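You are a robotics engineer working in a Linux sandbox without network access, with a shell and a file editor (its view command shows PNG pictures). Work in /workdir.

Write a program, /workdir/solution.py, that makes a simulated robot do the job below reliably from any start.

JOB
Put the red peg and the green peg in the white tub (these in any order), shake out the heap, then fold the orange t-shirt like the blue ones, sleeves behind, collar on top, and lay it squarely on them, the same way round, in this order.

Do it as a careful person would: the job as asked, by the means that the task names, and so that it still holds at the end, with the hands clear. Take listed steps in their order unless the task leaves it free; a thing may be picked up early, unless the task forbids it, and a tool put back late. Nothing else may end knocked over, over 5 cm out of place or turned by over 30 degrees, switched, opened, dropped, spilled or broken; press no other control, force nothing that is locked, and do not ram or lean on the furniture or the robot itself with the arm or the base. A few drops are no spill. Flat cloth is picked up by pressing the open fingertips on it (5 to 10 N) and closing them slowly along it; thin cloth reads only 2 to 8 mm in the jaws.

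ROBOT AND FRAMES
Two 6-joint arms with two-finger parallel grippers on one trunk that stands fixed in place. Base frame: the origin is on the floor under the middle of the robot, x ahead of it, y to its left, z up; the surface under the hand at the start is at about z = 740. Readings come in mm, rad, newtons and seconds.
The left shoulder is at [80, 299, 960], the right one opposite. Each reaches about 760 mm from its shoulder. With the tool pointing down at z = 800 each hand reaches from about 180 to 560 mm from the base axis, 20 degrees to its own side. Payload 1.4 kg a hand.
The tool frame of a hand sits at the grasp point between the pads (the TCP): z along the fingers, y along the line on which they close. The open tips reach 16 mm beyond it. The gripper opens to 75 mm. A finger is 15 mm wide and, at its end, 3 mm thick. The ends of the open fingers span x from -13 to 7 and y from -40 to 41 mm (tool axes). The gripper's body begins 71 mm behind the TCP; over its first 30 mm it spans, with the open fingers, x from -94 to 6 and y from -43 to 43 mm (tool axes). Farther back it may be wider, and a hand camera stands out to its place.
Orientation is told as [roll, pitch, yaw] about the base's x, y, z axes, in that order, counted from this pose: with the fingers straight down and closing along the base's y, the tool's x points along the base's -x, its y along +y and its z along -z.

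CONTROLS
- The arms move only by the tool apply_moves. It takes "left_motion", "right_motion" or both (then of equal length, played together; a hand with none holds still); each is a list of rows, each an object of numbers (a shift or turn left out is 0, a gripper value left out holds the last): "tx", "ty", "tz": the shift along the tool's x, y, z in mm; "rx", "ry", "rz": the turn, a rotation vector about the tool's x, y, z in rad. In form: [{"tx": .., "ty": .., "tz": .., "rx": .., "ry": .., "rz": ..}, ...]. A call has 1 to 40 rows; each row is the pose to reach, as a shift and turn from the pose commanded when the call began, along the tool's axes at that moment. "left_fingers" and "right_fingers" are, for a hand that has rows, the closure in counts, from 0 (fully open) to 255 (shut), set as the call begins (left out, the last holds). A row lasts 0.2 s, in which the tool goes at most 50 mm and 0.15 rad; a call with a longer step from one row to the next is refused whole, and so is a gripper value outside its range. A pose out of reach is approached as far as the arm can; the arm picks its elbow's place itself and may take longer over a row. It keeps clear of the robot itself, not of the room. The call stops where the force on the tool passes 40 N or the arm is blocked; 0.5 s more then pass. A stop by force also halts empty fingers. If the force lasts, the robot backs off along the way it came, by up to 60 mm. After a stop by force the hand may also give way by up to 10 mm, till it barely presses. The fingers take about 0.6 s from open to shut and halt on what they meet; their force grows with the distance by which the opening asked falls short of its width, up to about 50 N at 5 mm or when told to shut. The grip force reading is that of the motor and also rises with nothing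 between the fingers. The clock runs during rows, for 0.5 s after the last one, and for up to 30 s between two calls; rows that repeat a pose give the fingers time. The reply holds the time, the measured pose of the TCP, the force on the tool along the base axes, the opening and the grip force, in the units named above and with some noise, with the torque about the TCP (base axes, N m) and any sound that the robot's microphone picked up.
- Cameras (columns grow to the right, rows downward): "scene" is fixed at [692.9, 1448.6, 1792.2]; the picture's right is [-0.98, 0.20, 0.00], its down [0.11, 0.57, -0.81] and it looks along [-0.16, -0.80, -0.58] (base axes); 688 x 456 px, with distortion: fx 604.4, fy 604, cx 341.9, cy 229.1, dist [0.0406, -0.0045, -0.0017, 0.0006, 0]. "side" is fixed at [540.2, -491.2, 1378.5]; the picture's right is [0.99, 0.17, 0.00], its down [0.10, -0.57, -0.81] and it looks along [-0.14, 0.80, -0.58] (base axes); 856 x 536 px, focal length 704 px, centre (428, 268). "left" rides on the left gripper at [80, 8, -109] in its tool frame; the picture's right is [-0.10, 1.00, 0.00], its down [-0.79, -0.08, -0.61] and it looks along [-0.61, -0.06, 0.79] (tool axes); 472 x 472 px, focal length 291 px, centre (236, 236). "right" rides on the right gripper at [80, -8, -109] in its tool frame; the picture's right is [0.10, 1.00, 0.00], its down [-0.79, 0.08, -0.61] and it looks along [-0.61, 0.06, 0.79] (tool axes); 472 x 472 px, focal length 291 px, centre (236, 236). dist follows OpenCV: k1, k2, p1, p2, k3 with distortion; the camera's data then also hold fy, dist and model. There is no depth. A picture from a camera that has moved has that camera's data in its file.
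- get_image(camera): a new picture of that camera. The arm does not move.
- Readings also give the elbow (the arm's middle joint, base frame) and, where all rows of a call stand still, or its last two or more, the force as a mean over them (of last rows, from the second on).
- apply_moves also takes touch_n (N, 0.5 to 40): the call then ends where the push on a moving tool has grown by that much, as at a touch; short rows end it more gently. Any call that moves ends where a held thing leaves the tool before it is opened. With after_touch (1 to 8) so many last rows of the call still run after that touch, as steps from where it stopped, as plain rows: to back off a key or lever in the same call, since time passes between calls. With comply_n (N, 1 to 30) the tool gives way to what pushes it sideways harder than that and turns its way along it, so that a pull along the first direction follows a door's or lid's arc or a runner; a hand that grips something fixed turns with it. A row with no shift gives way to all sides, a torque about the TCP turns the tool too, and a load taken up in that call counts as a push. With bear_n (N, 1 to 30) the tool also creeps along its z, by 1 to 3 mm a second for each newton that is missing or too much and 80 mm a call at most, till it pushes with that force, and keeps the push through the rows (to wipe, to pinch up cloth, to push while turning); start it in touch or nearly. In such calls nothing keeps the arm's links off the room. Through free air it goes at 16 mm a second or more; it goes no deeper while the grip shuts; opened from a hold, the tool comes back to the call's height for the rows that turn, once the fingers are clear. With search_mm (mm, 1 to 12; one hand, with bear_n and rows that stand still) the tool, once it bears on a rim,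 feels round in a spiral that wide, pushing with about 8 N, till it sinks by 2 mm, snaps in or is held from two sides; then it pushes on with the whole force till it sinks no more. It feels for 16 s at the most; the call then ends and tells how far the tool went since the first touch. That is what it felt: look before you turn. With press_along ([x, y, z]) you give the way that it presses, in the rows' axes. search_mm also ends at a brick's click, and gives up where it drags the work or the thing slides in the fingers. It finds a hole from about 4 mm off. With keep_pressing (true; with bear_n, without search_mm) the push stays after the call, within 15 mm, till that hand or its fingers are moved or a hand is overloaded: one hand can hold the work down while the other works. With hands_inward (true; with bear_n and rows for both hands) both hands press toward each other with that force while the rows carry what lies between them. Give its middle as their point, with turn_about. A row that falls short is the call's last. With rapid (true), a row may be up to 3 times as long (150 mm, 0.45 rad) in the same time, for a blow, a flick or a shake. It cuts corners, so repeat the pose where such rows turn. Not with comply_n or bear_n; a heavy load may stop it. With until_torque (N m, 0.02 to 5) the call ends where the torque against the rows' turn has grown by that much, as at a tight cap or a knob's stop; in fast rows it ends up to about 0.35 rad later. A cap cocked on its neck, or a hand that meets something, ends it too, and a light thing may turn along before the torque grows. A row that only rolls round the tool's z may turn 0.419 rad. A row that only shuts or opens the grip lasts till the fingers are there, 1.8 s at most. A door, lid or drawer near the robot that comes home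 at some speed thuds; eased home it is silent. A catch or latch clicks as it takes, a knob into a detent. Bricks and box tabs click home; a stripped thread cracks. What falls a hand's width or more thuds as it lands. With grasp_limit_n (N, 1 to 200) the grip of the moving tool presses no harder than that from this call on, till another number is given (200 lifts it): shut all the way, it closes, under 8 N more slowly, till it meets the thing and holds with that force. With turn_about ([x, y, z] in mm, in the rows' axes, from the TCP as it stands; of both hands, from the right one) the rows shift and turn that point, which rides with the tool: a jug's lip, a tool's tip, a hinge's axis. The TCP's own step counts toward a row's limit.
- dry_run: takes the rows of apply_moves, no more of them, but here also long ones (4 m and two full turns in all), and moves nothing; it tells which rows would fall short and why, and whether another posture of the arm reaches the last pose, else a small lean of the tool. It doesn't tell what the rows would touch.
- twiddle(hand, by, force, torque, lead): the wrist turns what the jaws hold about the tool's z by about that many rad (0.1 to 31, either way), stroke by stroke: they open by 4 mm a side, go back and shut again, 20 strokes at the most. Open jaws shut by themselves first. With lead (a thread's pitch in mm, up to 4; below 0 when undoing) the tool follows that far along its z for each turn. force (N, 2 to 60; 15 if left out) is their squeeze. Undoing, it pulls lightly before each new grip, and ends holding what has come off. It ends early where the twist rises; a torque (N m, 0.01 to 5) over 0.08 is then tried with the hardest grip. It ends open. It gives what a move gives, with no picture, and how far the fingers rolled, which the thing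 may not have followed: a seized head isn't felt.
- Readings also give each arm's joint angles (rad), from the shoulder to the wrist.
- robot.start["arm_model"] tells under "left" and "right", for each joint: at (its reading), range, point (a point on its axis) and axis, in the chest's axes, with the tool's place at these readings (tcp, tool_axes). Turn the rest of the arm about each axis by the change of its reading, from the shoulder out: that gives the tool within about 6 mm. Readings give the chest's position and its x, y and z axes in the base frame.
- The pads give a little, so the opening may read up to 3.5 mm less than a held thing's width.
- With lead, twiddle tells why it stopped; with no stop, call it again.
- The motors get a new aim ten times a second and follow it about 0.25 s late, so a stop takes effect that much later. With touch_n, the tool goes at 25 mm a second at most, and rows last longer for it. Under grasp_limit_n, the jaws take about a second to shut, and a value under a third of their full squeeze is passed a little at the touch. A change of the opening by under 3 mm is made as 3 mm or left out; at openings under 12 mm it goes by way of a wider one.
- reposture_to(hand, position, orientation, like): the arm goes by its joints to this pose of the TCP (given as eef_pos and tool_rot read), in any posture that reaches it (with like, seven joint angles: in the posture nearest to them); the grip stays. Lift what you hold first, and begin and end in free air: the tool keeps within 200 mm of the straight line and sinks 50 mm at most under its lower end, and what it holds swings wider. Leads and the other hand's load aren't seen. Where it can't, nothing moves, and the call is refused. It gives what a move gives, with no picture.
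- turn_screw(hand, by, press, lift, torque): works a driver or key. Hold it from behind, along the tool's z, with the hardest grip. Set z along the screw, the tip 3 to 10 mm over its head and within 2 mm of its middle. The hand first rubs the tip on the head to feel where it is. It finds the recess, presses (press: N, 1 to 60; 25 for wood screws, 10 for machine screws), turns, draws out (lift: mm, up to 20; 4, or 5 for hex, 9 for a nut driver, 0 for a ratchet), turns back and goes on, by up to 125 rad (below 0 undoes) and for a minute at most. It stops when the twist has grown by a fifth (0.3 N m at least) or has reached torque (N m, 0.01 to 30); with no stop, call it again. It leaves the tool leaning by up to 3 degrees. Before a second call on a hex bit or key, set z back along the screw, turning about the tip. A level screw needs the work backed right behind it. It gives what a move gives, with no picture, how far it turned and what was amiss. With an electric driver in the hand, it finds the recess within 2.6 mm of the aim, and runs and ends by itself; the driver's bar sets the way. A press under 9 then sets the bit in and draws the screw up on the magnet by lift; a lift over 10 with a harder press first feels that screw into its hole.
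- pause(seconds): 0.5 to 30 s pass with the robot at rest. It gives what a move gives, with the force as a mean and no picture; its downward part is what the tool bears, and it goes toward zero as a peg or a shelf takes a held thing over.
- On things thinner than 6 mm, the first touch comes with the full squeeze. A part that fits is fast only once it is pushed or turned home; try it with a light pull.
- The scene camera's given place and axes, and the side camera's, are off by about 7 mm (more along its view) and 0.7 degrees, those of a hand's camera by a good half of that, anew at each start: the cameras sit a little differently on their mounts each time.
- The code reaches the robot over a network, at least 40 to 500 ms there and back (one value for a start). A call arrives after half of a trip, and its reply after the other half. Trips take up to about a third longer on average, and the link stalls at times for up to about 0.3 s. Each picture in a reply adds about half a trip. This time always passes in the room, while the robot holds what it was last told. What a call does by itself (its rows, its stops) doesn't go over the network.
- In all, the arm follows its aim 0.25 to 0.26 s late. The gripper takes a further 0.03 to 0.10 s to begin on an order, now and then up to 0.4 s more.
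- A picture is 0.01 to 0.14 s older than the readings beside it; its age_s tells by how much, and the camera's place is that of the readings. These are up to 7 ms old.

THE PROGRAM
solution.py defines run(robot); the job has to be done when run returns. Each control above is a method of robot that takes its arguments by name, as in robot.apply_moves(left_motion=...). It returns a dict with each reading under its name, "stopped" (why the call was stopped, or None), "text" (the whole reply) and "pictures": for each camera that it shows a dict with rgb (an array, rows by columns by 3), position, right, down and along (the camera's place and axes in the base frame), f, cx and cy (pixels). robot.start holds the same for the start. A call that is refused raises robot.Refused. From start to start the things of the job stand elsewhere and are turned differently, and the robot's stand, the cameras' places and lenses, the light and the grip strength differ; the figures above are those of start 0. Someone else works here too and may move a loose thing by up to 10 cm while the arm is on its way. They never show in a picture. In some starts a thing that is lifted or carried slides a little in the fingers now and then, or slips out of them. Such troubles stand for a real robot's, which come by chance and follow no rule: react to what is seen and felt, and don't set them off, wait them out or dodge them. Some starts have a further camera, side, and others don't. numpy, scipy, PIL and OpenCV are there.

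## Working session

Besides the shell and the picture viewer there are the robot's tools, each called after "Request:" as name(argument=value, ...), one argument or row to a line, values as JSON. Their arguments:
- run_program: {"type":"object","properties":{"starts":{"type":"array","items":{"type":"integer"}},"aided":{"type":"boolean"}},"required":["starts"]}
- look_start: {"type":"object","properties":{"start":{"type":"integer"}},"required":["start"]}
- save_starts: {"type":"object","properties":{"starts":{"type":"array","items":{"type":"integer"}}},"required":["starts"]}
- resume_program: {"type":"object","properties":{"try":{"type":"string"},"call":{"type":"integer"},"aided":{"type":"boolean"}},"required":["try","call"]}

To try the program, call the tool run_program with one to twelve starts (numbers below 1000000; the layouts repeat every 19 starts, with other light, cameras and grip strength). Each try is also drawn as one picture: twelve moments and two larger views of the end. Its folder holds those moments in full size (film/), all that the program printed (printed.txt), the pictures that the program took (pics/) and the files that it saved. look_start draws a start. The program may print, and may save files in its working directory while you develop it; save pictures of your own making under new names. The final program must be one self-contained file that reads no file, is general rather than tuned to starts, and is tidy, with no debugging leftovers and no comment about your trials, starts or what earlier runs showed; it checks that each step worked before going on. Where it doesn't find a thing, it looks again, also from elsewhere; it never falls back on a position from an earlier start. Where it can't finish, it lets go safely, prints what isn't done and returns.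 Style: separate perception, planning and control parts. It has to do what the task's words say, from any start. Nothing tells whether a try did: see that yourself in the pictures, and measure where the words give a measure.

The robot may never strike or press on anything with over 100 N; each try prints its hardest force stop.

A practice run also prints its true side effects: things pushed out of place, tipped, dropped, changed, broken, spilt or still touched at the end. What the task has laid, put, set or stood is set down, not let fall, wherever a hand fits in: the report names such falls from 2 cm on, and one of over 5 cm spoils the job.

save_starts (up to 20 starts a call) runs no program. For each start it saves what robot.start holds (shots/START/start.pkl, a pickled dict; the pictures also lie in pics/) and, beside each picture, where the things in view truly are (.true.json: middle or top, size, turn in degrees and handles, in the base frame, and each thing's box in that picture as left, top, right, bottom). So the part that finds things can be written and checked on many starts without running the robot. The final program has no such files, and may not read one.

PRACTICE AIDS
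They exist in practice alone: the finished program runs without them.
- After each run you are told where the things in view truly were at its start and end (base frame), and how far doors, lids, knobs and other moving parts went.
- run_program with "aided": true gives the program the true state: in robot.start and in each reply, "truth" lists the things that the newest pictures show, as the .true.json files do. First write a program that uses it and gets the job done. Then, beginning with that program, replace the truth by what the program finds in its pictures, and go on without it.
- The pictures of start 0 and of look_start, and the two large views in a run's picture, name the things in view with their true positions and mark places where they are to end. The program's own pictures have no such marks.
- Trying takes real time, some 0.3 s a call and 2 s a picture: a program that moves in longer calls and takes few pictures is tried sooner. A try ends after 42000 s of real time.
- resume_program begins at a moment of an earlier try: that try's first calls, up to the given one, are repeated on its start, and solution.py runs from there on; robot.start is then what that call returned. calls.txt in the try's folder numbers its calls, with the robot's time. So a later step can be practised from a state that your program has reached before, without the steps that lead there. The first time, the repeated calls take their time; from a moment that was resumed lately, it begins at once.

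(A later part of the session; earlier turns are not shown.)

```bash
cd /workdir && cat src/f_cloth.py src/g_shirt.py
```

```text
# ---------------------------------------------------------------- perception: outlines of garments
PILE_Z = TABLE_Z + 42


class Frame:
    """Axes on the table: u across a garment, v from its collar toward its other end."""

    def __init__(self, origin, angle):
        self.origin, self.angle, self.axes = origin, angle, flat_turn(angle)
        self.collar_heading = angle - np.pi / 2

    def place(self, uv):
        return self.origin + np.asarray(uv, float) @ self.axes.T

    def local(self, places):
        return (places - self.origin) @ self.axes


class Cloth:
    """A garment from above. A place counts as covered where no picture shows anything else there."""

    def __init__(self, views, blue=False, z=TABLE_Z + 5):
        self.grid = grid = Grid((120, 900), (-640, 500), 2.0, z)
        marks = np.zeros((*grid.shape, 4), bool)
        for view in views:
            colours = view.colours()
            fabric = colours.blue if blue else colours.orange | colours.yellow
            foreign = ~fabric & (colours.rg < -0.04) & (colours.light > 45)
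            gripper = grow(view.hidden, 14) & grow(colours.light < 75, 3)
            layers = np.dstack([fabric, ~fabric & colours.clear & ~gripper, colours.yellow, foreign & ~gripper])
            marks |= view.sample(layers & ~view.hidden[..., None], grid.points) > 0.5
        shown, bare, printed, foreign = np.moveaxis(marks, -1, 0)
        parts = blobs(shrink(grow(shrink(shown & ~bare, 1), 3), 2), 1000)
        if not parts:
            raise Trouble("the blue pile is not in view" if blue else "the orange t-shirt is not in view")
        self.outline = grid.to_table(outline_of(parts[0]))
        self.mask = grid.fill(self.outline)
        self.soft = blur(self.mask, 2)
        self.area = self.mask.sum() * grid.step ** 2
        self.places = grid.to_table(pixels_of(self.mask))
        self.middle = self.places.mean(0)
        self.outline_seen = float(grid.read(grow(bare, 3), self.outline).mean())
        prints = blobs(grow(printed & shrink(self.mask, 2), 4), 250)
        self.print_place = grid.to_table(pixels_of(prints[0] & printed).mean(0)) if prints else None
        self.near_things = grow(shrink(foreign & ~self.mask, 2), 22)

    def covers(self, places):
        return self.grid.read(self.mask, places) > 0.5

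    def is_clear(self, place):
        """Whether a pinch there keeps off other things."""
        return self.grid.read(self.near_things, [place])[0] < 0.5

    def extent(self, frame, u):
        """Where the cloth begins and ends along a line of the frame."""
        across, along = frame.local(self.places).T
        along = along[np.abs(across - u) < 6]
        return (along.min(), along.max()) if len(along) else (0.0, 0.0)

    def tip_at(self, place):
        """A place on the outline, with the heading in which the cloth sticks out there."""
        return Spot(place, heading_of(place - self.places[np.linalg.norm(self.places - place, axis=1) < 45].mean(0)))

    def farthest_from(self, place):
        return self.tip_at(self.outline[np.linalg.norm(self.outline - place, axis=1).argmax()])

    def corners(self):
        """The outline's corners, each with the share of its surroundings that is cloth; the sharpest first."""
        shares = self.grid.read((blur(self.mask, 5) + blur(self.mask, 12)) / 2, self.outline)
        found = []
        while shares.min() < 0.43:
            place = self.outline[shares.argmin()]
            found.append((self.tip_at(place), float(shares.min())))
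            shares[np.linalg.norm(self.outline - place, axis=1) < 50] = 1
        return found

    def near_side(self):
        """The straight line that fits the side toward the robot: a place on it and the heading into the cloth."""
        headings = np.radians(np.arange(-30.0, 31.0, 2.0))
        ways = np.stack([np.cos(headings), np.sin(headings)])
        levels = np.percentile(self.places[::7] @ ways, 2.5, axis=0) - 5
        best = (self.middle @ ways - levels).argmin()
        return Spot(ways[:, best] * levels[best], headings[best])


class Box(Frame):
    """The rectangle along the sides of a folded garment, with its origin in the middle."""

    def __init__(self, cloth, collar_heading):
        angles = collar_heading + np.pi / 2 + np.radians(np.arange(-30.0, 30.1, 0.5))
        turned = cloth.outline @ flat_turn(angles)
        low, high = np.percentile(turned, [8, 92], axis=1)
        inside = np.minimum(np.abs(turned - low[:, None]), np.abs(turned - high[:, None])).min(-1)
        best = np.minimum(inside, 12).mean(1).argmin()
        low[best, 1] = np.percentile(turned[best, :, 1], 1.5)
        super().__init__(flat_turn(angles[best]) @ (low[best] + high[best]) / 2, angles[best])
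        self.middle, self.size = self.origin, high[best] - low[best]
        self.overhang = float((np.abs(self.local(cloth.outline)) - self.size / 2).max())
        self.filled = cloth.area / self.size.prod()


def find_pile(views):
    """The pile's top. Its collar end is the one that the neckline and the sloping shoulders leave emptier."""
    try:
        cloth = Cloth(views, blue=True, z=PILE_Z - 6)
    except Trouble:
        return None
    _, (width, length), degrees = cv2.minAreaRect(cloth.outline.astype(np.float32))
    box = Box(cloth, np.radians(degrees + 90 * (length > width)))
    if cloth.outline_seen < 0.85 or box.size.min() < 140 or box.size.max() > 290:
        return None
    v = box.local(cloth.places)[:, 1]
    return box if (v < v.min() + 16).sum() < (v > v.max() - 16).sum() else Box(cloth, box.collar_heading + np.pi)


# ---------------------------------------------------------------- perception: how the shirt lies
# The pattern of the flat shirt: u runs across it from its middle, v from the collar to the hem.
HALF_PATTERN = np.array([(0, 12), (54, 0), (68, 12), (139, 45), (243, 122), (192, 195), (155, 182), (152, 425)], float)
PATTERN = np.vstack([HALF_PATTERN, HALF_PATTERN[:0:-1] * (-1, 1)])
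CUFF, HEM, SLEEVE_TOP = HALF_PATTERN[4], HALF_PATTERN[7], vec(182, 77)
PATTERN_MIDDLE, PRINT_PLACE = vec(0, 205), vec(0, 186)
PATTERN_GRID = Grid((-400, 400), (-200, 600), 2.0, 0.0)
PATTERN_MASK = PATTERN_GRID.fill(PATTERN)
PATTERN_DEPTH = 2 * (ndimage.distance_transform_edt(PATTERN_MASK) - ndimage.distance_transform_edt(~PATTERN_MASK))
PATTERN_POINTS = PATTERN_GRID.to_table(pixels_of(PATTERN_MASK[::5, ::5]) * 5)
PATTERN_RIM = PATTERN_GRID.to_table(outline_of(PATTERN_MASK))


class Layout(Frame):
    """The pattern on the table, folded once: what would lie before the crease is turned over it."""

    def __init__(self, origin, angle, crease, misfit):
        super().__init__(origin, angle)
        self.crease, self.misfit = crease, misfit

    def beyond(self, place):
        return (place - self.crease.middle) @ toward(self.crease.heading)

    def mirrored(self, place):
        return place - 2 * self.beyond(place) * toward(self.crease.heading)

    def place_folded(self, uv):
        place = self.place(uv)
        return place if self.beyond(place) > 0 else self.mirrored(place)

    def part_at(self, place):
        """The point of the pattern's rim that lies at a place on the outline, and whether it lies there alone."""
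        layers = self.local(np.array([place, self.mirrored(place)]))
        depths = PATTERN_GRID.read(PATTERN_DEPTH, layers)
        uv = layers[depths.argmax()]
        alone = depths.max() < 45 and (depths.min() < -25 or self.beyond(place) < 40)
        return PATTERN_RIM[np.linalg.norm(PATTERN_RIM - uv, axis=1).argmin()], alone

    def front_up(self, cloth):
        """Whether the front of the part that is not turned over looks up."""
        return (cloth.print_place is not None) == (self.beyond(self.place(PRINT_PLACE)) > 0)


def near_side(frame):
    """The sign of u on the side toward the robot."""
    return -1 if frame.axes[0, 0] > 0 else 1


def align(cloth, frame):
    """The frame in which the flat pattern follows the outline and the print best, leaving out the near sleeve."""
    u, v = frame.local(cloth.outline[::3]).T
    outline = cloth.outline[::3][(near_side(frame) * u < 110) | (v > 260)]

    def misses(change):
        rim = PATTERN_GRID.read(PATTERN_DEPTH, moved(change).local(outline))
        return np.r_[rim, [moved(change).local(cloth.print_place)[0]] * 30]

    def moved(change):
        angle = frame.angle + change[2] / 200
        return Frame(frame.place(PATTERN_MIDDLE) + change[:2] - flat_turn(angle) @ PATTERN_MIDDLE, angle)

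    change = np.zeros(3)
    for scale in np.linspace(25, 5, 20):
        miss = misses(change)
        trust = 1 / np.sqrt(1 + (miss / scale) ** 2)
        slopes = np.stack([misses(change + step) - misses(change - step) for step in 2 * np.eye(3)], 1) / 4
        change -= np.linalg.lstsq(slopes * trust[:, None], miss * trust, rcond=None)[0]
    return moved(change)


def open_frame(cloth, layout):
    """The shirt's frame if it lies open and front up, with one side toward the robot."""
    if cloth.print_place is None or layout.misfit > 0.3:
        return None
    frame = align(cloth, layout)
    body = PATTERN_POINTS[np.abs(PATTERN_POINTS[:, 0]) < 125]
    top, bottom = cloth.extent(frame, 85 * near_side(frame))
    stray = PATTERN_GRID.read(PATTERN_DEPTH, frame.local(cloth.places)) < -20
    marks = [(-85, 44), (-50, 28), (0, 40), (50, 28), (85, 44), (132 * near_side(frame), bottom - 24)]
    checks = (abs(frame.axes[0, 0]) > 0.7, cloth.covers(frame.place(body)).mean() > 0.88, stray.mean() < 0.04,
              np.linalg.norm((frame.local(cloth.print_place) - PRINT_PLACE) / (28, 55)) < 1, 365 < bottom - top < 425,
              cloth.covers(frame.place(marks)).all())
    return frame if all(checks) else None


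class FoldedShapes:
    """The outlines that one fold gives the pattern, as coarse rasters along (s) and across (t) the crease."""

    STEP, SLEEVE_WEIGHT, SURPLUS_WEIGHT = 10.0, 0.3, 2.0
    S, T = np.arange(-300.0, 301.0, STEP), np.arange(STEP / 2, 540.0, STEP)
    ANGLES, DEPTHS = np.radians(np.arange(0.0, 360.0, 6.0)), np.arange(0.0, 271.0, STEP)
    SHIFTS = np.arange(-70.0, 71.0, STEP)

    def __init__(self):
        sleeves = np.abs(PATTERN_GRID.points[..., 0]) > HEM[0]
        images = blur(PATTERN_MASK, 2), blur((PATTERN_DEPTH > 8) * np.where(sleeves, self.SLEEVE_WEIGHT, 1), 2)
        across = np.arange(-self.T[-1] - self.DEPTHS[-1], self.T[-1] + 1, self.STEP)
        raster = np.stack(np.meshgrid(across, self.S, indexing="ij"), -1)
        rows = [np.searchsorted(across, side * self.T - self.DEPTHS[:, None] - 1) for side in (1, -1)]
        kernels, totals = [], []
        for angle in self.ANGLES:
            uv = PATTERN_MIDDLE + raster @ flat_turn(angle).T
            covers, weights = (np.maximum(*PATTERN_GRID.read(image, uv)[rows, :]) for image in images)
            kernels.append(weights + self.SURPLUS_WEIGHT * covers)
            totals.append(weights.sum((1, 2)))
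        self.totals = np.ravel(totals)
        self.kernels = np.reshape(kernels, (len(self.totals), -1))
        prints = (PRINT_PLACE - PATTERN_MIDDLE) @ flat_turn(self.ANGLES)
        self.print_t = np.abs(prints[:, :1] + self.DEPTHS).ravel()
        self.print_s = np.repeat(prints[:, 1], len(self.DEPTHS))

    def fit(self, cloth):
        """The layout that explains the cloth best; its misfit is the share of the area that stays unexplained."""
        crease = cloth.near_side()
        axes = flat_turn(crease.heading)
        start = crease.middle + axes[:, 1] * ((cloth.middle - crease.middle) @ axes[:, 1])
        shift, t, s = np.meshgrid(self.SHIFTS, self.T, self.S, indexing="ij")
        seen = cloth.grid.read(cloth.soft, start + np.stack([t, s + shift], -1) @ axes.T).reshape(len(shift), -1)
        misfit = (self.totals[:, None] - self.kernels @ seen.T) * self.STEP ** 2 / cloth.area + self.SURPLUS_WEIGHT
        if cloth.print_place is not None:
            t, s = (cloth.print_place - start) @ axes
            off = np.hypot(self.print_t[:, None] - t, self.print_s[:, None] + self.SHIFTS - s)
            misfit += np.clip(off - 25, 0, 80) / 300
        i, j, k = np.unravel_index(misfit.argmin(), (len(self.ANGLES), len(self.DEPTHS), len(self.SHIFTS)))
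        angle = crease.heading - self.ANGLES[i]
        middle = start + axes @ (self.DEPTHS[j], self.SHIFTS[k])
        return Layout(middle - flat_turn(angle) @ PATTERN_MIDDLE, angle, crease, float(misfit.min()))
```

```bash
cd /workdir && for f in dev/build.sh dev/spy.py dev/e5.py dev/res.py dev/e7.py dev/e9.py dev/tap.py dev/l.sh dev/sum.py dev/v4.py dev/v7.py dev/t43.py dev/t44.py dev/t31.py dev/ed.py; do echo "=== $f"; cat $f; done
```

```text
=== dev/build.sh
#!/bin/sh
cd /workdir; cat src/*.py dev/tap.py "$@" > solution.py; python3 -m py_compile solution.py
=== dev/spy.py


TUNE=dict(end=95,drag=35,tilt=0.75,rounds=6,width=174,pleat=40,mid=6,bite=56,length=200,rise=130,inset=20,slants=(0,0.15,0.3,0.42))
def fmt(x):
    if isinstance(x,Box): return 'Box(%s %s %d over %.0f fill %.2f)'%(x.origin.round(),x.size.round(),np.degrees(wrap(x.collar_heading)),x.overhang,x.filled)
    if isinstance(x,Layout): return 'Lay(%s %d m%.2f)'%(x.origin.round(),np.degrees(wrap(x.angle)),x.misfit)
    if isinstance(x,Frame): return 'Frame(%s %d)'%(x.origin.round(),np.degrees(wrap(x.angle)))
    if isinstance(x,Cloth): return 'Cloth(%d%s)'%(x.area/100,'' if x.print_place is None else ' sun')
    if isinstance(x,Spot): return 'Spot(%s %d)'%(x.middle.round(),np.degrees(wrap(x.heading)))
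    if isinstance(x,Spread): return 'Spread(%d y%d %s)'%(x.span,x.centre,[round(v) for v in x.leads.values()])
    if isinstance(x,(list,tuple)): return '['+' '.join(map(fmt,x))+']'
    if isinstance(x,dict): return '{'+','.join(k[0] for k in x)+'}'
    if isinstance(x,float): return '%.1f'%x
    return str(x)[:30]
def spy(tap,rig):
    def wrapm(cls,name,after=None,quiet=False):
        fn=getattr(cls,name)
        def w(self,*a,**k):
            if not quiet: tap.note(name,*map(fmt,a))
            try: r=fn(self,*a,**k)
            except Trouble as t:
                if not getattr(t,'noted',0): tap.note('TROUBLE',name,t,rig.width('left'),rig.width('right')); t.noted=1
                raise
            if after: after(r,*a)
            return r
        setattr(cls,name,w)
    def keys():
        t=[t for t in tap.truth or [] if 'orange' in t['name']]
        return t[0] if t else None
    def pinched(r,steps,*a):
        o=[]
        for h,q in steps.items():
            p,ax=rig.models[h].pose(q[0]); o.append((h[0],p[:2].round().astype(int).tolist(),'jaw',round(np.degrees(heading_of(ax[:,1]))),'w',rig.width(h)))
            tap.keep('pinch',(h,p,ax[:,1],cnt[0]))
        tap.note('  pinched',*o)
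    cnt=[0]; sv=ShirtWork.survey
    def survey(self,*a):
        cnt[0]+=1; tap.keep('tag','s%d'%cnt[0]); c=sv(self,*a); tap.keep('tag','x%d'%cnt[0]); k=keys()
        tap.note('S%d'%cnt[0],fmt(c),(k['lies_open'],k['top_z']) if k else ''); return c
    ShirtWork.survey=survey
    for n in ('shake_out','lay_again','lay','tuck_sides','stack','put_down','restack'):
        if hasattr(ShirtWork,n): wrapm(ShirtWork,n)
    def filmed(name):
        fn=getattr(ShirtWork,name)
        def w(self,*a,**k):
            def play(*a,**k):
                Rig.play(rig,*a,**k); rig.look('side' if 'side' in tap.start['pictures'] else 'scene')
            rig.play=play
            try: return fn(self,*a,**k)
            finally: del rig.play
        setattr(ShirtWork,name,w)
    filmed('stack'); filmed('tuck_sides')
    wrapm(ClothHands,'pinch',pinched,True); wrapm(PegWork,'stow',None,True)
=== dev/e5.py
def run(robot):
    tap=Tap(robot); rig=Rig(tap); look=Lookout(rig); pegs=PegWork(rig,look); n=start_no(); spy(tap,rig)
    tap.note(TUNE)
    try:
        look.calibrate(); keep_models(tap,rig)
        for colour in ('red','green'):
            for k in range(3):
                try:
                    if pegs.stow(colour): tap.note(colour,'in'); break
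                except Trouble as t:
                    rig.play(rig.path().through(rig.shifted({'left':70*UP}),STEADY),grasp_limit_n=200)
        tap.keep('tag','pile'); pile=look.search(find_pile,'pile','right',500)[0]; tap.note(fmt(pile))
        rig.things={'pile':(pile.middle,155),'tub':(pegs.tub,80)}
        edge=max(pile.place(pile.size/2*c)[1] for c in ((1,1),(1,-1),(-1,1),(-1,-1)))
        lane=np.clip(edge+255,-40,50); tap.note('lane',round(lane),pegs.tub)
        w=ShirtWork(rig,look,lane,pile)
        cloth,frame=w.open_out(); hd=w.tuck_sides(cloth,frame); w.stack(Box(w.survey(11),hd))
        tap.keep('tag','end'); v=look.look_at('right',pile.middle,480); tap.note('END',fmt(Box(Cloth([v],z=PILE_Z+10),pile.collar_heading)))
    except Exception:
        tap.note(traceback.format_exc()[-700:]); print('EXC')
=== dev/res.py
def resumed(tap,rig,src):
    f=open(f'/workdir/runs/{src}_start{start_no()}/log2.pkl','rb')
    while True:
        name,kw,r,*_=pickle.load(f)
        if name=='keep' and kw['tag']=='models':
            for h in HANDS: rig.models[h].__dict__.update(r['obj'][h])
            break
    keep_models(tap,rig); rig.settle()
    line=[l for l in open(f'/workdir/runs/{src}_start{start_no()}/notes.txt')]
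    x,y,w,l,a=map(float,re.findall(r'-?[\d.]+',[l for l in line if '] Box' in l][0].split('Box')[1])[:5])
    pile=Box.__new__(Box); Frame.__init__(pile,vec(x,y),np.radians(a+90)); pile.middle=pile.origin; pile.size=vec(w,l); pile.collar_heading=np.radians(a)
    return pile
=== dev/e7.py
def pile_goals(target,half,track):
    return {hand:[Goal(over(target.place((side*half,-f)),PILE_Z-TABLE_Z+h),target.collar_heading,0.6,tilt,1.25,lean=0.15+0.4*side) for f,h,tilt in track] for hand,side in SIDE.items()}
def run(robot):
    tap=Tap(robot); rig=Rig(tap); look=Lookout(rig); n=start_no(); spy(tap,rig)
    TUNE.update(inset=44); tap.note(TUNE)
    try:
        pile=resumed(tap,rig,'016'); rig.things={'pile':(pile.middle,155)}
        w=ShirtWork(rig,look,0,pile); T=Frame(pile.place((0,-10)),pile.angle)
        b=Box(w.survey(11),np.radians(-38))
        for width in b.size[0]+vec(0,5,10,15):
            g=part_of(carry_goals(b,width,T,0),0,2); half=width/2-TUNE['inset']
            g2=pile_goals(T,half,[(-18,215,1.0),(-35,105,0.9),(-75,55,0.75),(-97,22,0.6)])
            st,_=rig.try_plan({h:g[h]+g2[h] for h in HANDS})
            if st: break
        tap.note('half',half,st['left'][2:],st['right'][2:])
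        def show(*a):
            rig.look('side'); t=[t for t in tap.truth if 'orange' in t['name']][0]
            tap.note(*a,*[(*(T.local(vec(*p[:2]))*(1,-1)).round().astype(int).tolist(),round(p[2]-782)) for p in [rig.tip('left'),rig.tip('right')]+t['own_corners'][:2]+[t['neck']]])
        w.hands.pinch(st,56); rig.play(rig.path().through(part_of(st,1,2),130))
        def at(f,h): return {k:rig.moved(k,st[k][2],vec(*(f+18)*toward(T.collar_heading),h-215)) for k in HANDS}
        def rows(tr,last=()):
            p=rig.path(); p.rows={h:np.vstack([p.rows[h]]+[at(*k)[h] for k in tr]+[st[h][i] for i in last]) for h in HANDS}; t0=tap.clock
            rig.play(p); return '%.2f'%(tap.clock-t0-0.2*len(tr)-0.2*len(last))
        rig.play(rig.path().through(at(-75,250),150).wait(3)); show('hang')
        d=rows([(-45,250),(-22,250),(-45,250),(-75,250),(-45,250),(-22,250)])
        for k in range(4): show('free',d,tap.clock)
        rig.play(rig.path().through(at(-75,245),150).wait(5))
        show('swung',rows([(-45,245),(-22,245),(-45,245),(-75,245),(-45,240),(-20,230),(-24,160)],[3]))
        rig.play(rig.path().through(part_of(st,4),110)); show('laid')
        w.hands.release(HANDS,-12*toward(pile.collar_heading),28)
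        def end():
            tap.keep('tag','end'); v=look.look_at('right',pile.middle,480); show('END',fmt(Box(Cloth([v],z=792),pile.collar_heading)))
        end()
        s2=rig.plan({'right':[Goal(over(T.place(uv),PILE_Z-TABLE_Z+6),T.angle,0.1) for uv in ((0,-35),(0,-70))]})
        down=part_of(s2,0,1); p=rig.path().travel(rig.backed_off(down,75)).through(rig.backed_off(down,30),150,ease=False).through(down,55,ease=False).press(down,4,2)
        n0=len(p.rows['right']); p.through(part_of(s2,1),50); p.presses['right'].update({i:4 for i in range(n0,len(p.rows['right']))})
        rig.play(p,{'right':75}); show('dragged'); w.hands.release(['right'],(0,0),75); end()
    except Exception:
        tap.note(traceback.format_exc()[-700:]); print('EXC')
=== dev/e9.py
def run(robot):
    tap=Tap(robot); rig=Rig(tap); look=Lookout(rig); n=start_no(); spy(tap,rig)
    TUNE.update(inset=24,mid=10); tap.note(TUNE)
    try:
        pile=resumed(tap,rig,'016'); rig.things={'pile':(pile.middle,155)}
        w=ShirtWork(rig,look,0,pile); c=w.survey(11)
        b=T=Box(c,np.radians(38)*np.sign(c.print_place[1]-c.middle[1])); half=b.size[0]/2-TUNE['inset']
        def show(*a):
            rig.look('side'); t=[t for t in tap.truth if 'orange' in t['name']][0]
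            tap.note(*a,*[(*(T.local(vec(*p[:2]))*(1,-1)).round().astype(int).tolist(),round(p[2]-740)) for p in [rig.tip('left'),rig.tip('right')]+t['own_corners'][:2]+[t['neck']]])
        g={h:[Goal(over(b.place((s*half,10)),1),b.collar_heading,0.1,lean=0.3*s)] for h,s in SIDE.items()}
        st=rig.plan(g); w.hands.pinch(st,56)
        A={h:rig.models[h].pose(st[h][0])[1] for h in HANDS}; tap.note([A[h][:2,2]@b.axes for h in HANDS])
        T=Frame(vec(450,0),np.pi/2)
        def go(lean,yaw,sep=2*half,z=245,sp=130):
            q={}
            for h,s in SIDE.items():
                ax=rot(2,-s*np.radians(yaw))@rot(0,-s*np.radians(lean))@rot(2,-b.collar_heading)@A[h]
                q[h]=rig.models[h].joints(over(T.place((s*sep/2,0)),z),ax)[None]
            ok=[joint_room(q[h])[0] for h in HANDS],true_gap(rig.models,q['left'],q['right'])[0]
            if min(ok[0])<0.02 or ok[1]<0: tap.note('skip',lean,yaw,ok); return
            rig.play(rig.path().through(q,sp).wait(1)); show(lean,yaw)
        for a in ((10,0),(35,0),(60,0),(60,35),(60,-35),(60,0,60),(10,0)): go(*a)
    except Exception:
        tap.note(traceback.format_exc()[-700:]); print('EXC')
=== dev/tap.py


import pickle, time as _time, traceback, os
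class Tap:
    """dev only: logs every call"""
    def __init__(s, robot):
        s._r=robot; s.start=robot.start; s.Refused=robot.Refused; s.f=open('log2.pkl','wb'); s.t=open('notes.txt','w'); s.n=0; s.clock=robot.start['clock']; s.t0=_time.time(); s.truth=robot.start.get('truth')
        s.put('start',{},robot.start)
    def put(s,name,kw,r):
        r=dict(r); r['pictures']={c:{k:v for k,v in p.items() if k!='rgb'} for c,p in (r.get('pictures') or {}).items()}
        pickle.dump((name,kw,r,_time.time()-s.t0,_time.process_time()),s.f); s.f.flush()
    def note(s,*a):
        with np.printoptions(precision=2,suppress=True,linewidth=200):
            print('[%d %.0fs %.0fm]'%(s.n,s.clock,(_time.time()-s.t0)/60),*a,file=s.t,flush=True)
    def keep(s,tag,obj):
        pickle.dump(('keep',{'tag':tag},{'obj':obj},_time.time()-s.t0,_time.process_time()),s.f); s.f.flush()
    def __getattr__(s,name):
        fn=getattr(s._r,name)
        def call(**kw):
            s.n+=1
            try: r=fn(**kw)
            except s.Refused as e:
                s.put(name,kw,{'refused':str(e)}); s.note('REFUSED',name,str(e)[:200]); raise
            s.clock=r.get('clock',s.clock); s.truth=r.get('truth') or s.truth
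            if r.get('stopped'): s.note('STOP',r['stopped'])
            for line in r['text'].split('\n'):
                if 'short by' in line and name!='dry_run': s.note(line[:250])
            s.put(name,kw,r); return r
        return call
def keep_models(tap,rig): tap.keep('models',{h:dict(m.__dict__) for h,m in rig.models.items()})
def start_no(): return int(os.getcwd().split('start')[-1].split('_')[0])
=== dev/l.sh
cd /workdir; d=$(ls -d runs/*_start$1 | tail -1); tail -n +2 $d/notes.txt | grep -v '^ \[' | cut -c1-200; python3 dev/v9.py ${2:-6} $(basename $d)
=== dev/sum.py
import sys,glob,re
for d in sorted(glob.glob(f'/workdir/runs/{sys.argv[1]}_start*'),key=lambda d:int(d.split('start')[-1])):
    if sys.argv[2:] and d.split('start')[-1] not in sys.argv[2:]: continue
    o=[];t=''
    for l in open(d+'/notes.txt'):
        m=re.match(r'\[(\d+) (\d+s \d+m)\] (.*)',l)
        if not m:
            if re.match(r'\S*(Error|Trouble)',l): o.append(l.strip()[-70:])
            continue
        n,t,s=m.groups()
        if re.match(r'\{|red in|green in|lane|  pinched|lay \{|Traceback',s): continue
        s=re.sub(r'S(\d+) Cloth\((\d+)( sun)?\).*',lambda m:f'S{m[1]}@{n}:{m[2]}{"*" if m[3] else ""}',s)
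        s=re.sub(r' Cloth\([^)]*\)','',s);s=re.sub(r'lay_again Lay\(.*\] (-?\d+) m(.*)\)',r'L(\1 \2)',s).replace('shake_out','SH');s=re.sub(r'\.(?=[ \]])','',re.sub(r' +',' ',s)).replace('; the commanded pose is now the measured one','').replace('hand out of reach, approached as far as the arm can','oor')
        o.append(s[:110])
    print(d.split('start')[-1],t,' '.join(o))
=== dev/v4.py
import sys
_mm=__name__;__name__='x';exec(open('/workdir/dev/v3.py').read())
F=FoldedShapes()
def panel(r,ps,g,fit=True):
    c=Cloth([r.view(p) for p in ps]);lay=F.fit(c);k=int(ps[0]['tag'][1:])
    V=[r.view(p) for p in ps[:2]];im=ortho(r,ps[0],g);im2=ortho(r,ps[1],g);m=V[0].sample(~V[0].hidden,g.points)<0.9;im[m]=im2[m]
    if fit and lay.misfit<0.4: 
        P=lay.place(np.vstack([np.linspace(a,b,12) for a,b in zip(PATTERN,np.roll(PATTERN,-1,0))]));b=lay.beyond(P);P=P-2*np.minimum(b,0)[:,None]*toward(lay.crease.heading)
        cv2.polylines(im,[g.to_pixels(P).astype(np.int32)],True,(0,255,0) if lay.misfit<0.25 else (0,120,0),1,cv2.LINE_AA)
    for h,p,j,n in r.kept.get('pinch',[]):
        if n==k: cv2.line(im,g.to_pixels(p-22*j).astype(int).tolist(),g.to_pixels(p+22*j).astype(int).tolist(),(255,255,0) if h=='left' else (255,0,0),2)
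    if c.print_place is not None: cv2.circle(im,g.to_pixels(c.print_place).astype(int).tolist(),3,(255,0,255),-1)
    return im,f'{r.name[9:]} s{k} m{lay.misfit:.2f} a{c.area/100:.0f}'
if _mm=='__main__':
    g=Grid((170,770),(-290,310),2.4,745);ims=[];lab=[];cols=8
    for n in sys.argv[2:]:
        r=Run(sys.argv[1]+'_start'+n);S=states(r,'s')[1:]
        for ps in S:
            a,b=panel(r,ps,g);ims.append(a);lab.append(b)
    save(mont(ims,cols,245,245,lab))
=== dev/v7.py
import sys
_m7=__name__;__name__='x';exec(open('/workdir/dev/v4.py').read())
def crop(r,p,pt,mm):
    v=r.view(p);R=int(min(mm*v.focal[0]/np.linalg.norm(pt-v.position),220));u,w=np.clip(v.project(pt).astype(int),R,np.array(v.rgb.shape[1::-1])-R);return v.rgb[max(w-R,0):w+R,max(u-R,0):u+R,::-1]
def true_pile(r):
    for p in r.pics[::-1]:
        for t in p['truth'] or []:
            if 'blue' in t['name'] and t['centre'][2]>760: return t
def endpic(r,p,R=170):
    t=true_pile(r);m=t['centre'];g=Grid((m[0]-R,m[0]+R),(m[1]-R+15,m[1]+R+15),1,790);im=ortho(r,p,g,False)
    f=Frame(vec(*m[:2]),np.radians([v for k,v in t.items() if 'turn' in k or 'yaw' in k][0]));cv2.polylines(im,[g.to_pixels(f.place(np.array([(1,1),(1,-1),(-1,-1),(-1,1)])*(94.5,114.5))).astype(np.int32)],1,(0,255,0),1,cv2.LINE_AA)
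    return im
def strippic(r,ps):
    c=Cloth([r.view(p) for p in ps]);m=(c.outline.max(0)+c.outline.min(0))/2;R=max(150,np.ptp(c.outline,axis=0).max()/2+15)
    return panel(r,ps,Grid((m[0]-R,m[0]+R),(m[1]-R,m[1]+R),R/165,750),False)[0]
if _m7=='__main__':
  ims=[];lab=[]
  for r in runs(sys.argv[1]):
    if sys.argv[2:] and r.name[9:] not in sys.argv[2:] or 'slant ' not in open(r.dir+'/notes.txt').read(): continue
    ps=states(r,'s')[-1];row=[strippic(r,ps)]
    for p in [p for p in r.pics if p['tag']=='x'+ps[0]['tag'][1:]][2:5]:
        t=(vec(*p['state']['right_eef_pos'])+p['state']['left_eef_pos'])/2;t[2]=max(t[2]-110,780);row.append(crop(r,p,t+(t[2]<800)*vec(80,0,0),170))
    e=[p for p in r.pics if p['tag']=='end']
    if e: row.append(endpic(r,e[-1]))
    ims+=(row+[row[0]*0]*5)[:5];lab+=[r.name[9:]]+['']*4
  save(mont(ims,5,280,280,lab))
=== dev/t43.py
import sys
__name__='x';exec(open('/workdir/dev/v7.py').read())
def pile_frame(r):
    t=true_pile(r);return Frame(vec(*t['centre'][:2]),np.radians([v for k,v in t.items() if 'turn' in k or 'yaw' in k][0])+np.pi)
def L(f,p): return '%4.0f%5.0f%4.0f'%(*(f.local(vec(*p[:2]))*(1,-1)),p[2]-782)
if sys.argv[0].endswith('t43.py'):
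 for r in runs(sys.argv[1]):
    if sys.argv[2:] and r.name[9:] not in sys.argv[2:] or 'slant ' not in open(r.dir+'/notes.txt').read(): continue
    ps=states(r,'s')[-1];f=pile_frame(r);print(r.name,re.findall('slant .*',open(r.dir+'/notes.txt').read()))
    for p in [p for p in r.pics if p['tag']=='x'+ps[0]['tag'][1:]][3:6]:
        K=keys_of(p)
        if K is None: continue
        print(' |'.join(L(f,r.models[h].pose(np.delete(p['state'][h+'_joint angles'],2))[0]) for h in HANDS),'  hem',L(f,K[0]),'|',L(f,K[1]),' neck',L(f,K[4]))
 print([t for t in p['truth'] if 'orange' in t['name']])
=== dev/t44.py
import sys
__name__='x';exec(open('/workdir/dev/t43.py').read())
for r in runs(sys.argv[1]):
    N=open(r.dir+'/notes.txt').read()
    if 'slant ' not in N: continue
    hd=float(re.findall(r'stack Box.*\] (-?\d+) over',N)[0])
    ps=states(r,'s')[-1];X=[p for p in r.pics if p['tag']=='x'+ps[0]['tag'][1:]]
    c=Cloth([r.view(p) for p in ps],z=751);b=Box(c,np.radians(hd));K=keys_of(ps[0]);uv=b.local(c.places)
    W=[(uv[abs(uv[:,1]-v)<8,0].max().round(),uv[abs(uv[:,1]-v)<8,0].min().round()) for v in (-165,0,190)]
    I=lambda a:' '.join('%4.0f'%x for x in np.ravel(a))
    print(r.name[9:],'near='+'RL'[hd>0],'edges',I(W),' hem',I(b.local(K[:2,:2])),' sl',I(b.local(K[2:4,:2])[:,0]),'neck',I(b.local(K[4,:2])),'sun',I(b.local(c.print_place)),'pinch',I([b.local(r.models[h].pose(np.delete(X[0]['state'][h+'_joint angles'],2))[0][:2]) for h in HANDS]))
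    p=X[2];T=[r.models[h].pose(np.delete(p['state'][h+'_joint angles'],2))[0] for h in HANDS];f=Frame(np.mean(T,0)[:2],heading_of(T[0]-T[1]));K=keys_of(p)
    print('      hang',*[I([*f.local(k[:2]),np.mean(T,0)[2]-k[2]])+' |' for k in K])
=== dev/t31.py
exec(open('/workdir/dev/c1.py').read())
TUNE=dict(inset=20,length=200,mid=6,end=95,drag=35,tilt=0.75)
def mk(x,y,a,w,l):
    p=Box.__new__(Box); Frame.__init__(p,vec(x,y),np.radians(a+90)); p.middle=p.origin; p.size=vec(w,l); p.collar_heading=np.radians(a); return p
P={}
for f in sorted(glob.glob('/workdir/runs/*/notes.txt')):
    l=[l for l in open(f) if '] Box' in l]
    if l: v=list(map(float,re.findall(r'-?[\d.]+',l[0].split('Box')[1])[:5]));P[int(f.split('start')[1].split('/')[0])%19]=(v[0]+7,v[1],v[4])
P=list(P.values());print(len(P))
def where(g,pile):
    for k in range(1,9):
        if not plan(models,{h:OVERVIEW for h in HANDS},{h:g[h][:k] for h in HANDS},False,((pile.middle,155),))[0]:
            return k-1,[[len(postures(models[h],g[h][k-1],f,((pile.middle,155),))[0]) for f in (0,np.pi)] for h in HANDS]
def ang(h,q,jaw):
    ax=models[h].pose(q)[1];s=np.sign(ax[:2,1]@toward(jaw));ax=ax*(s,s,1)
    return '%3.0f/%3.0f/%3.0f'%(np.degrees(wrap(heading_of(ax[:,1])-jaw)),np.degrees(np.arctan2(-ax[2,0],-ax[2,2])),np.degrees(np.arcsin(ax[2,1])))
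models={h:ArmModel(h) for h in HANDS}
if __name__=='__main__':
  for x,y,a in sorted(P,key=lambda p:p[2]):
    pile=mk(x-2,y,a,174,212);o=[]
    for slant in (0,0.2,0.4):
        for off in range(0,130,10):
            g=carry_goals(mk(480,0,float(sys.argv[1]),174,430),Frame(pile.middle+off*unit(BASE['left'][:2]-pile.middle),pile.angle),slant)
            if not all(any(len(postures(models['left'],k,f,((pile.middle,155),))[0]) for f in (0,np.pi)) for k in g['left']): continue
            st,cost=plan(models,{h:OVERVIEW for h in HANDS},g,False,((pile.middle,155),))
            if st: break
        o.append(off)
    print('%d %d %3d'%(x,y,a),o,*([] if not st else [h[0]+' '+' '.join(ang(h,st[h][i],g[h][i].jaw) for i in (0,3,6)) for h in HANDS]))
=== dev/ed.py
def sub(f,*pairs):
    p='/workdir/'+f;s=open(p).read()
    for a,b in zip(pairs[::2],pairs[1::2]):
        assert s.count(a)==1,(f,s.count(a),a)
        s=s.replace(a,b)
    open(p,'w').write(s)
def between(f,a,b,new):
    p='/workdir/'+f;s=open(p).read();i=s.index(a);j=s.index(b,i+1) if b else len(s)
    open(p,'w').write(s[:i]+new+s[j:])
```

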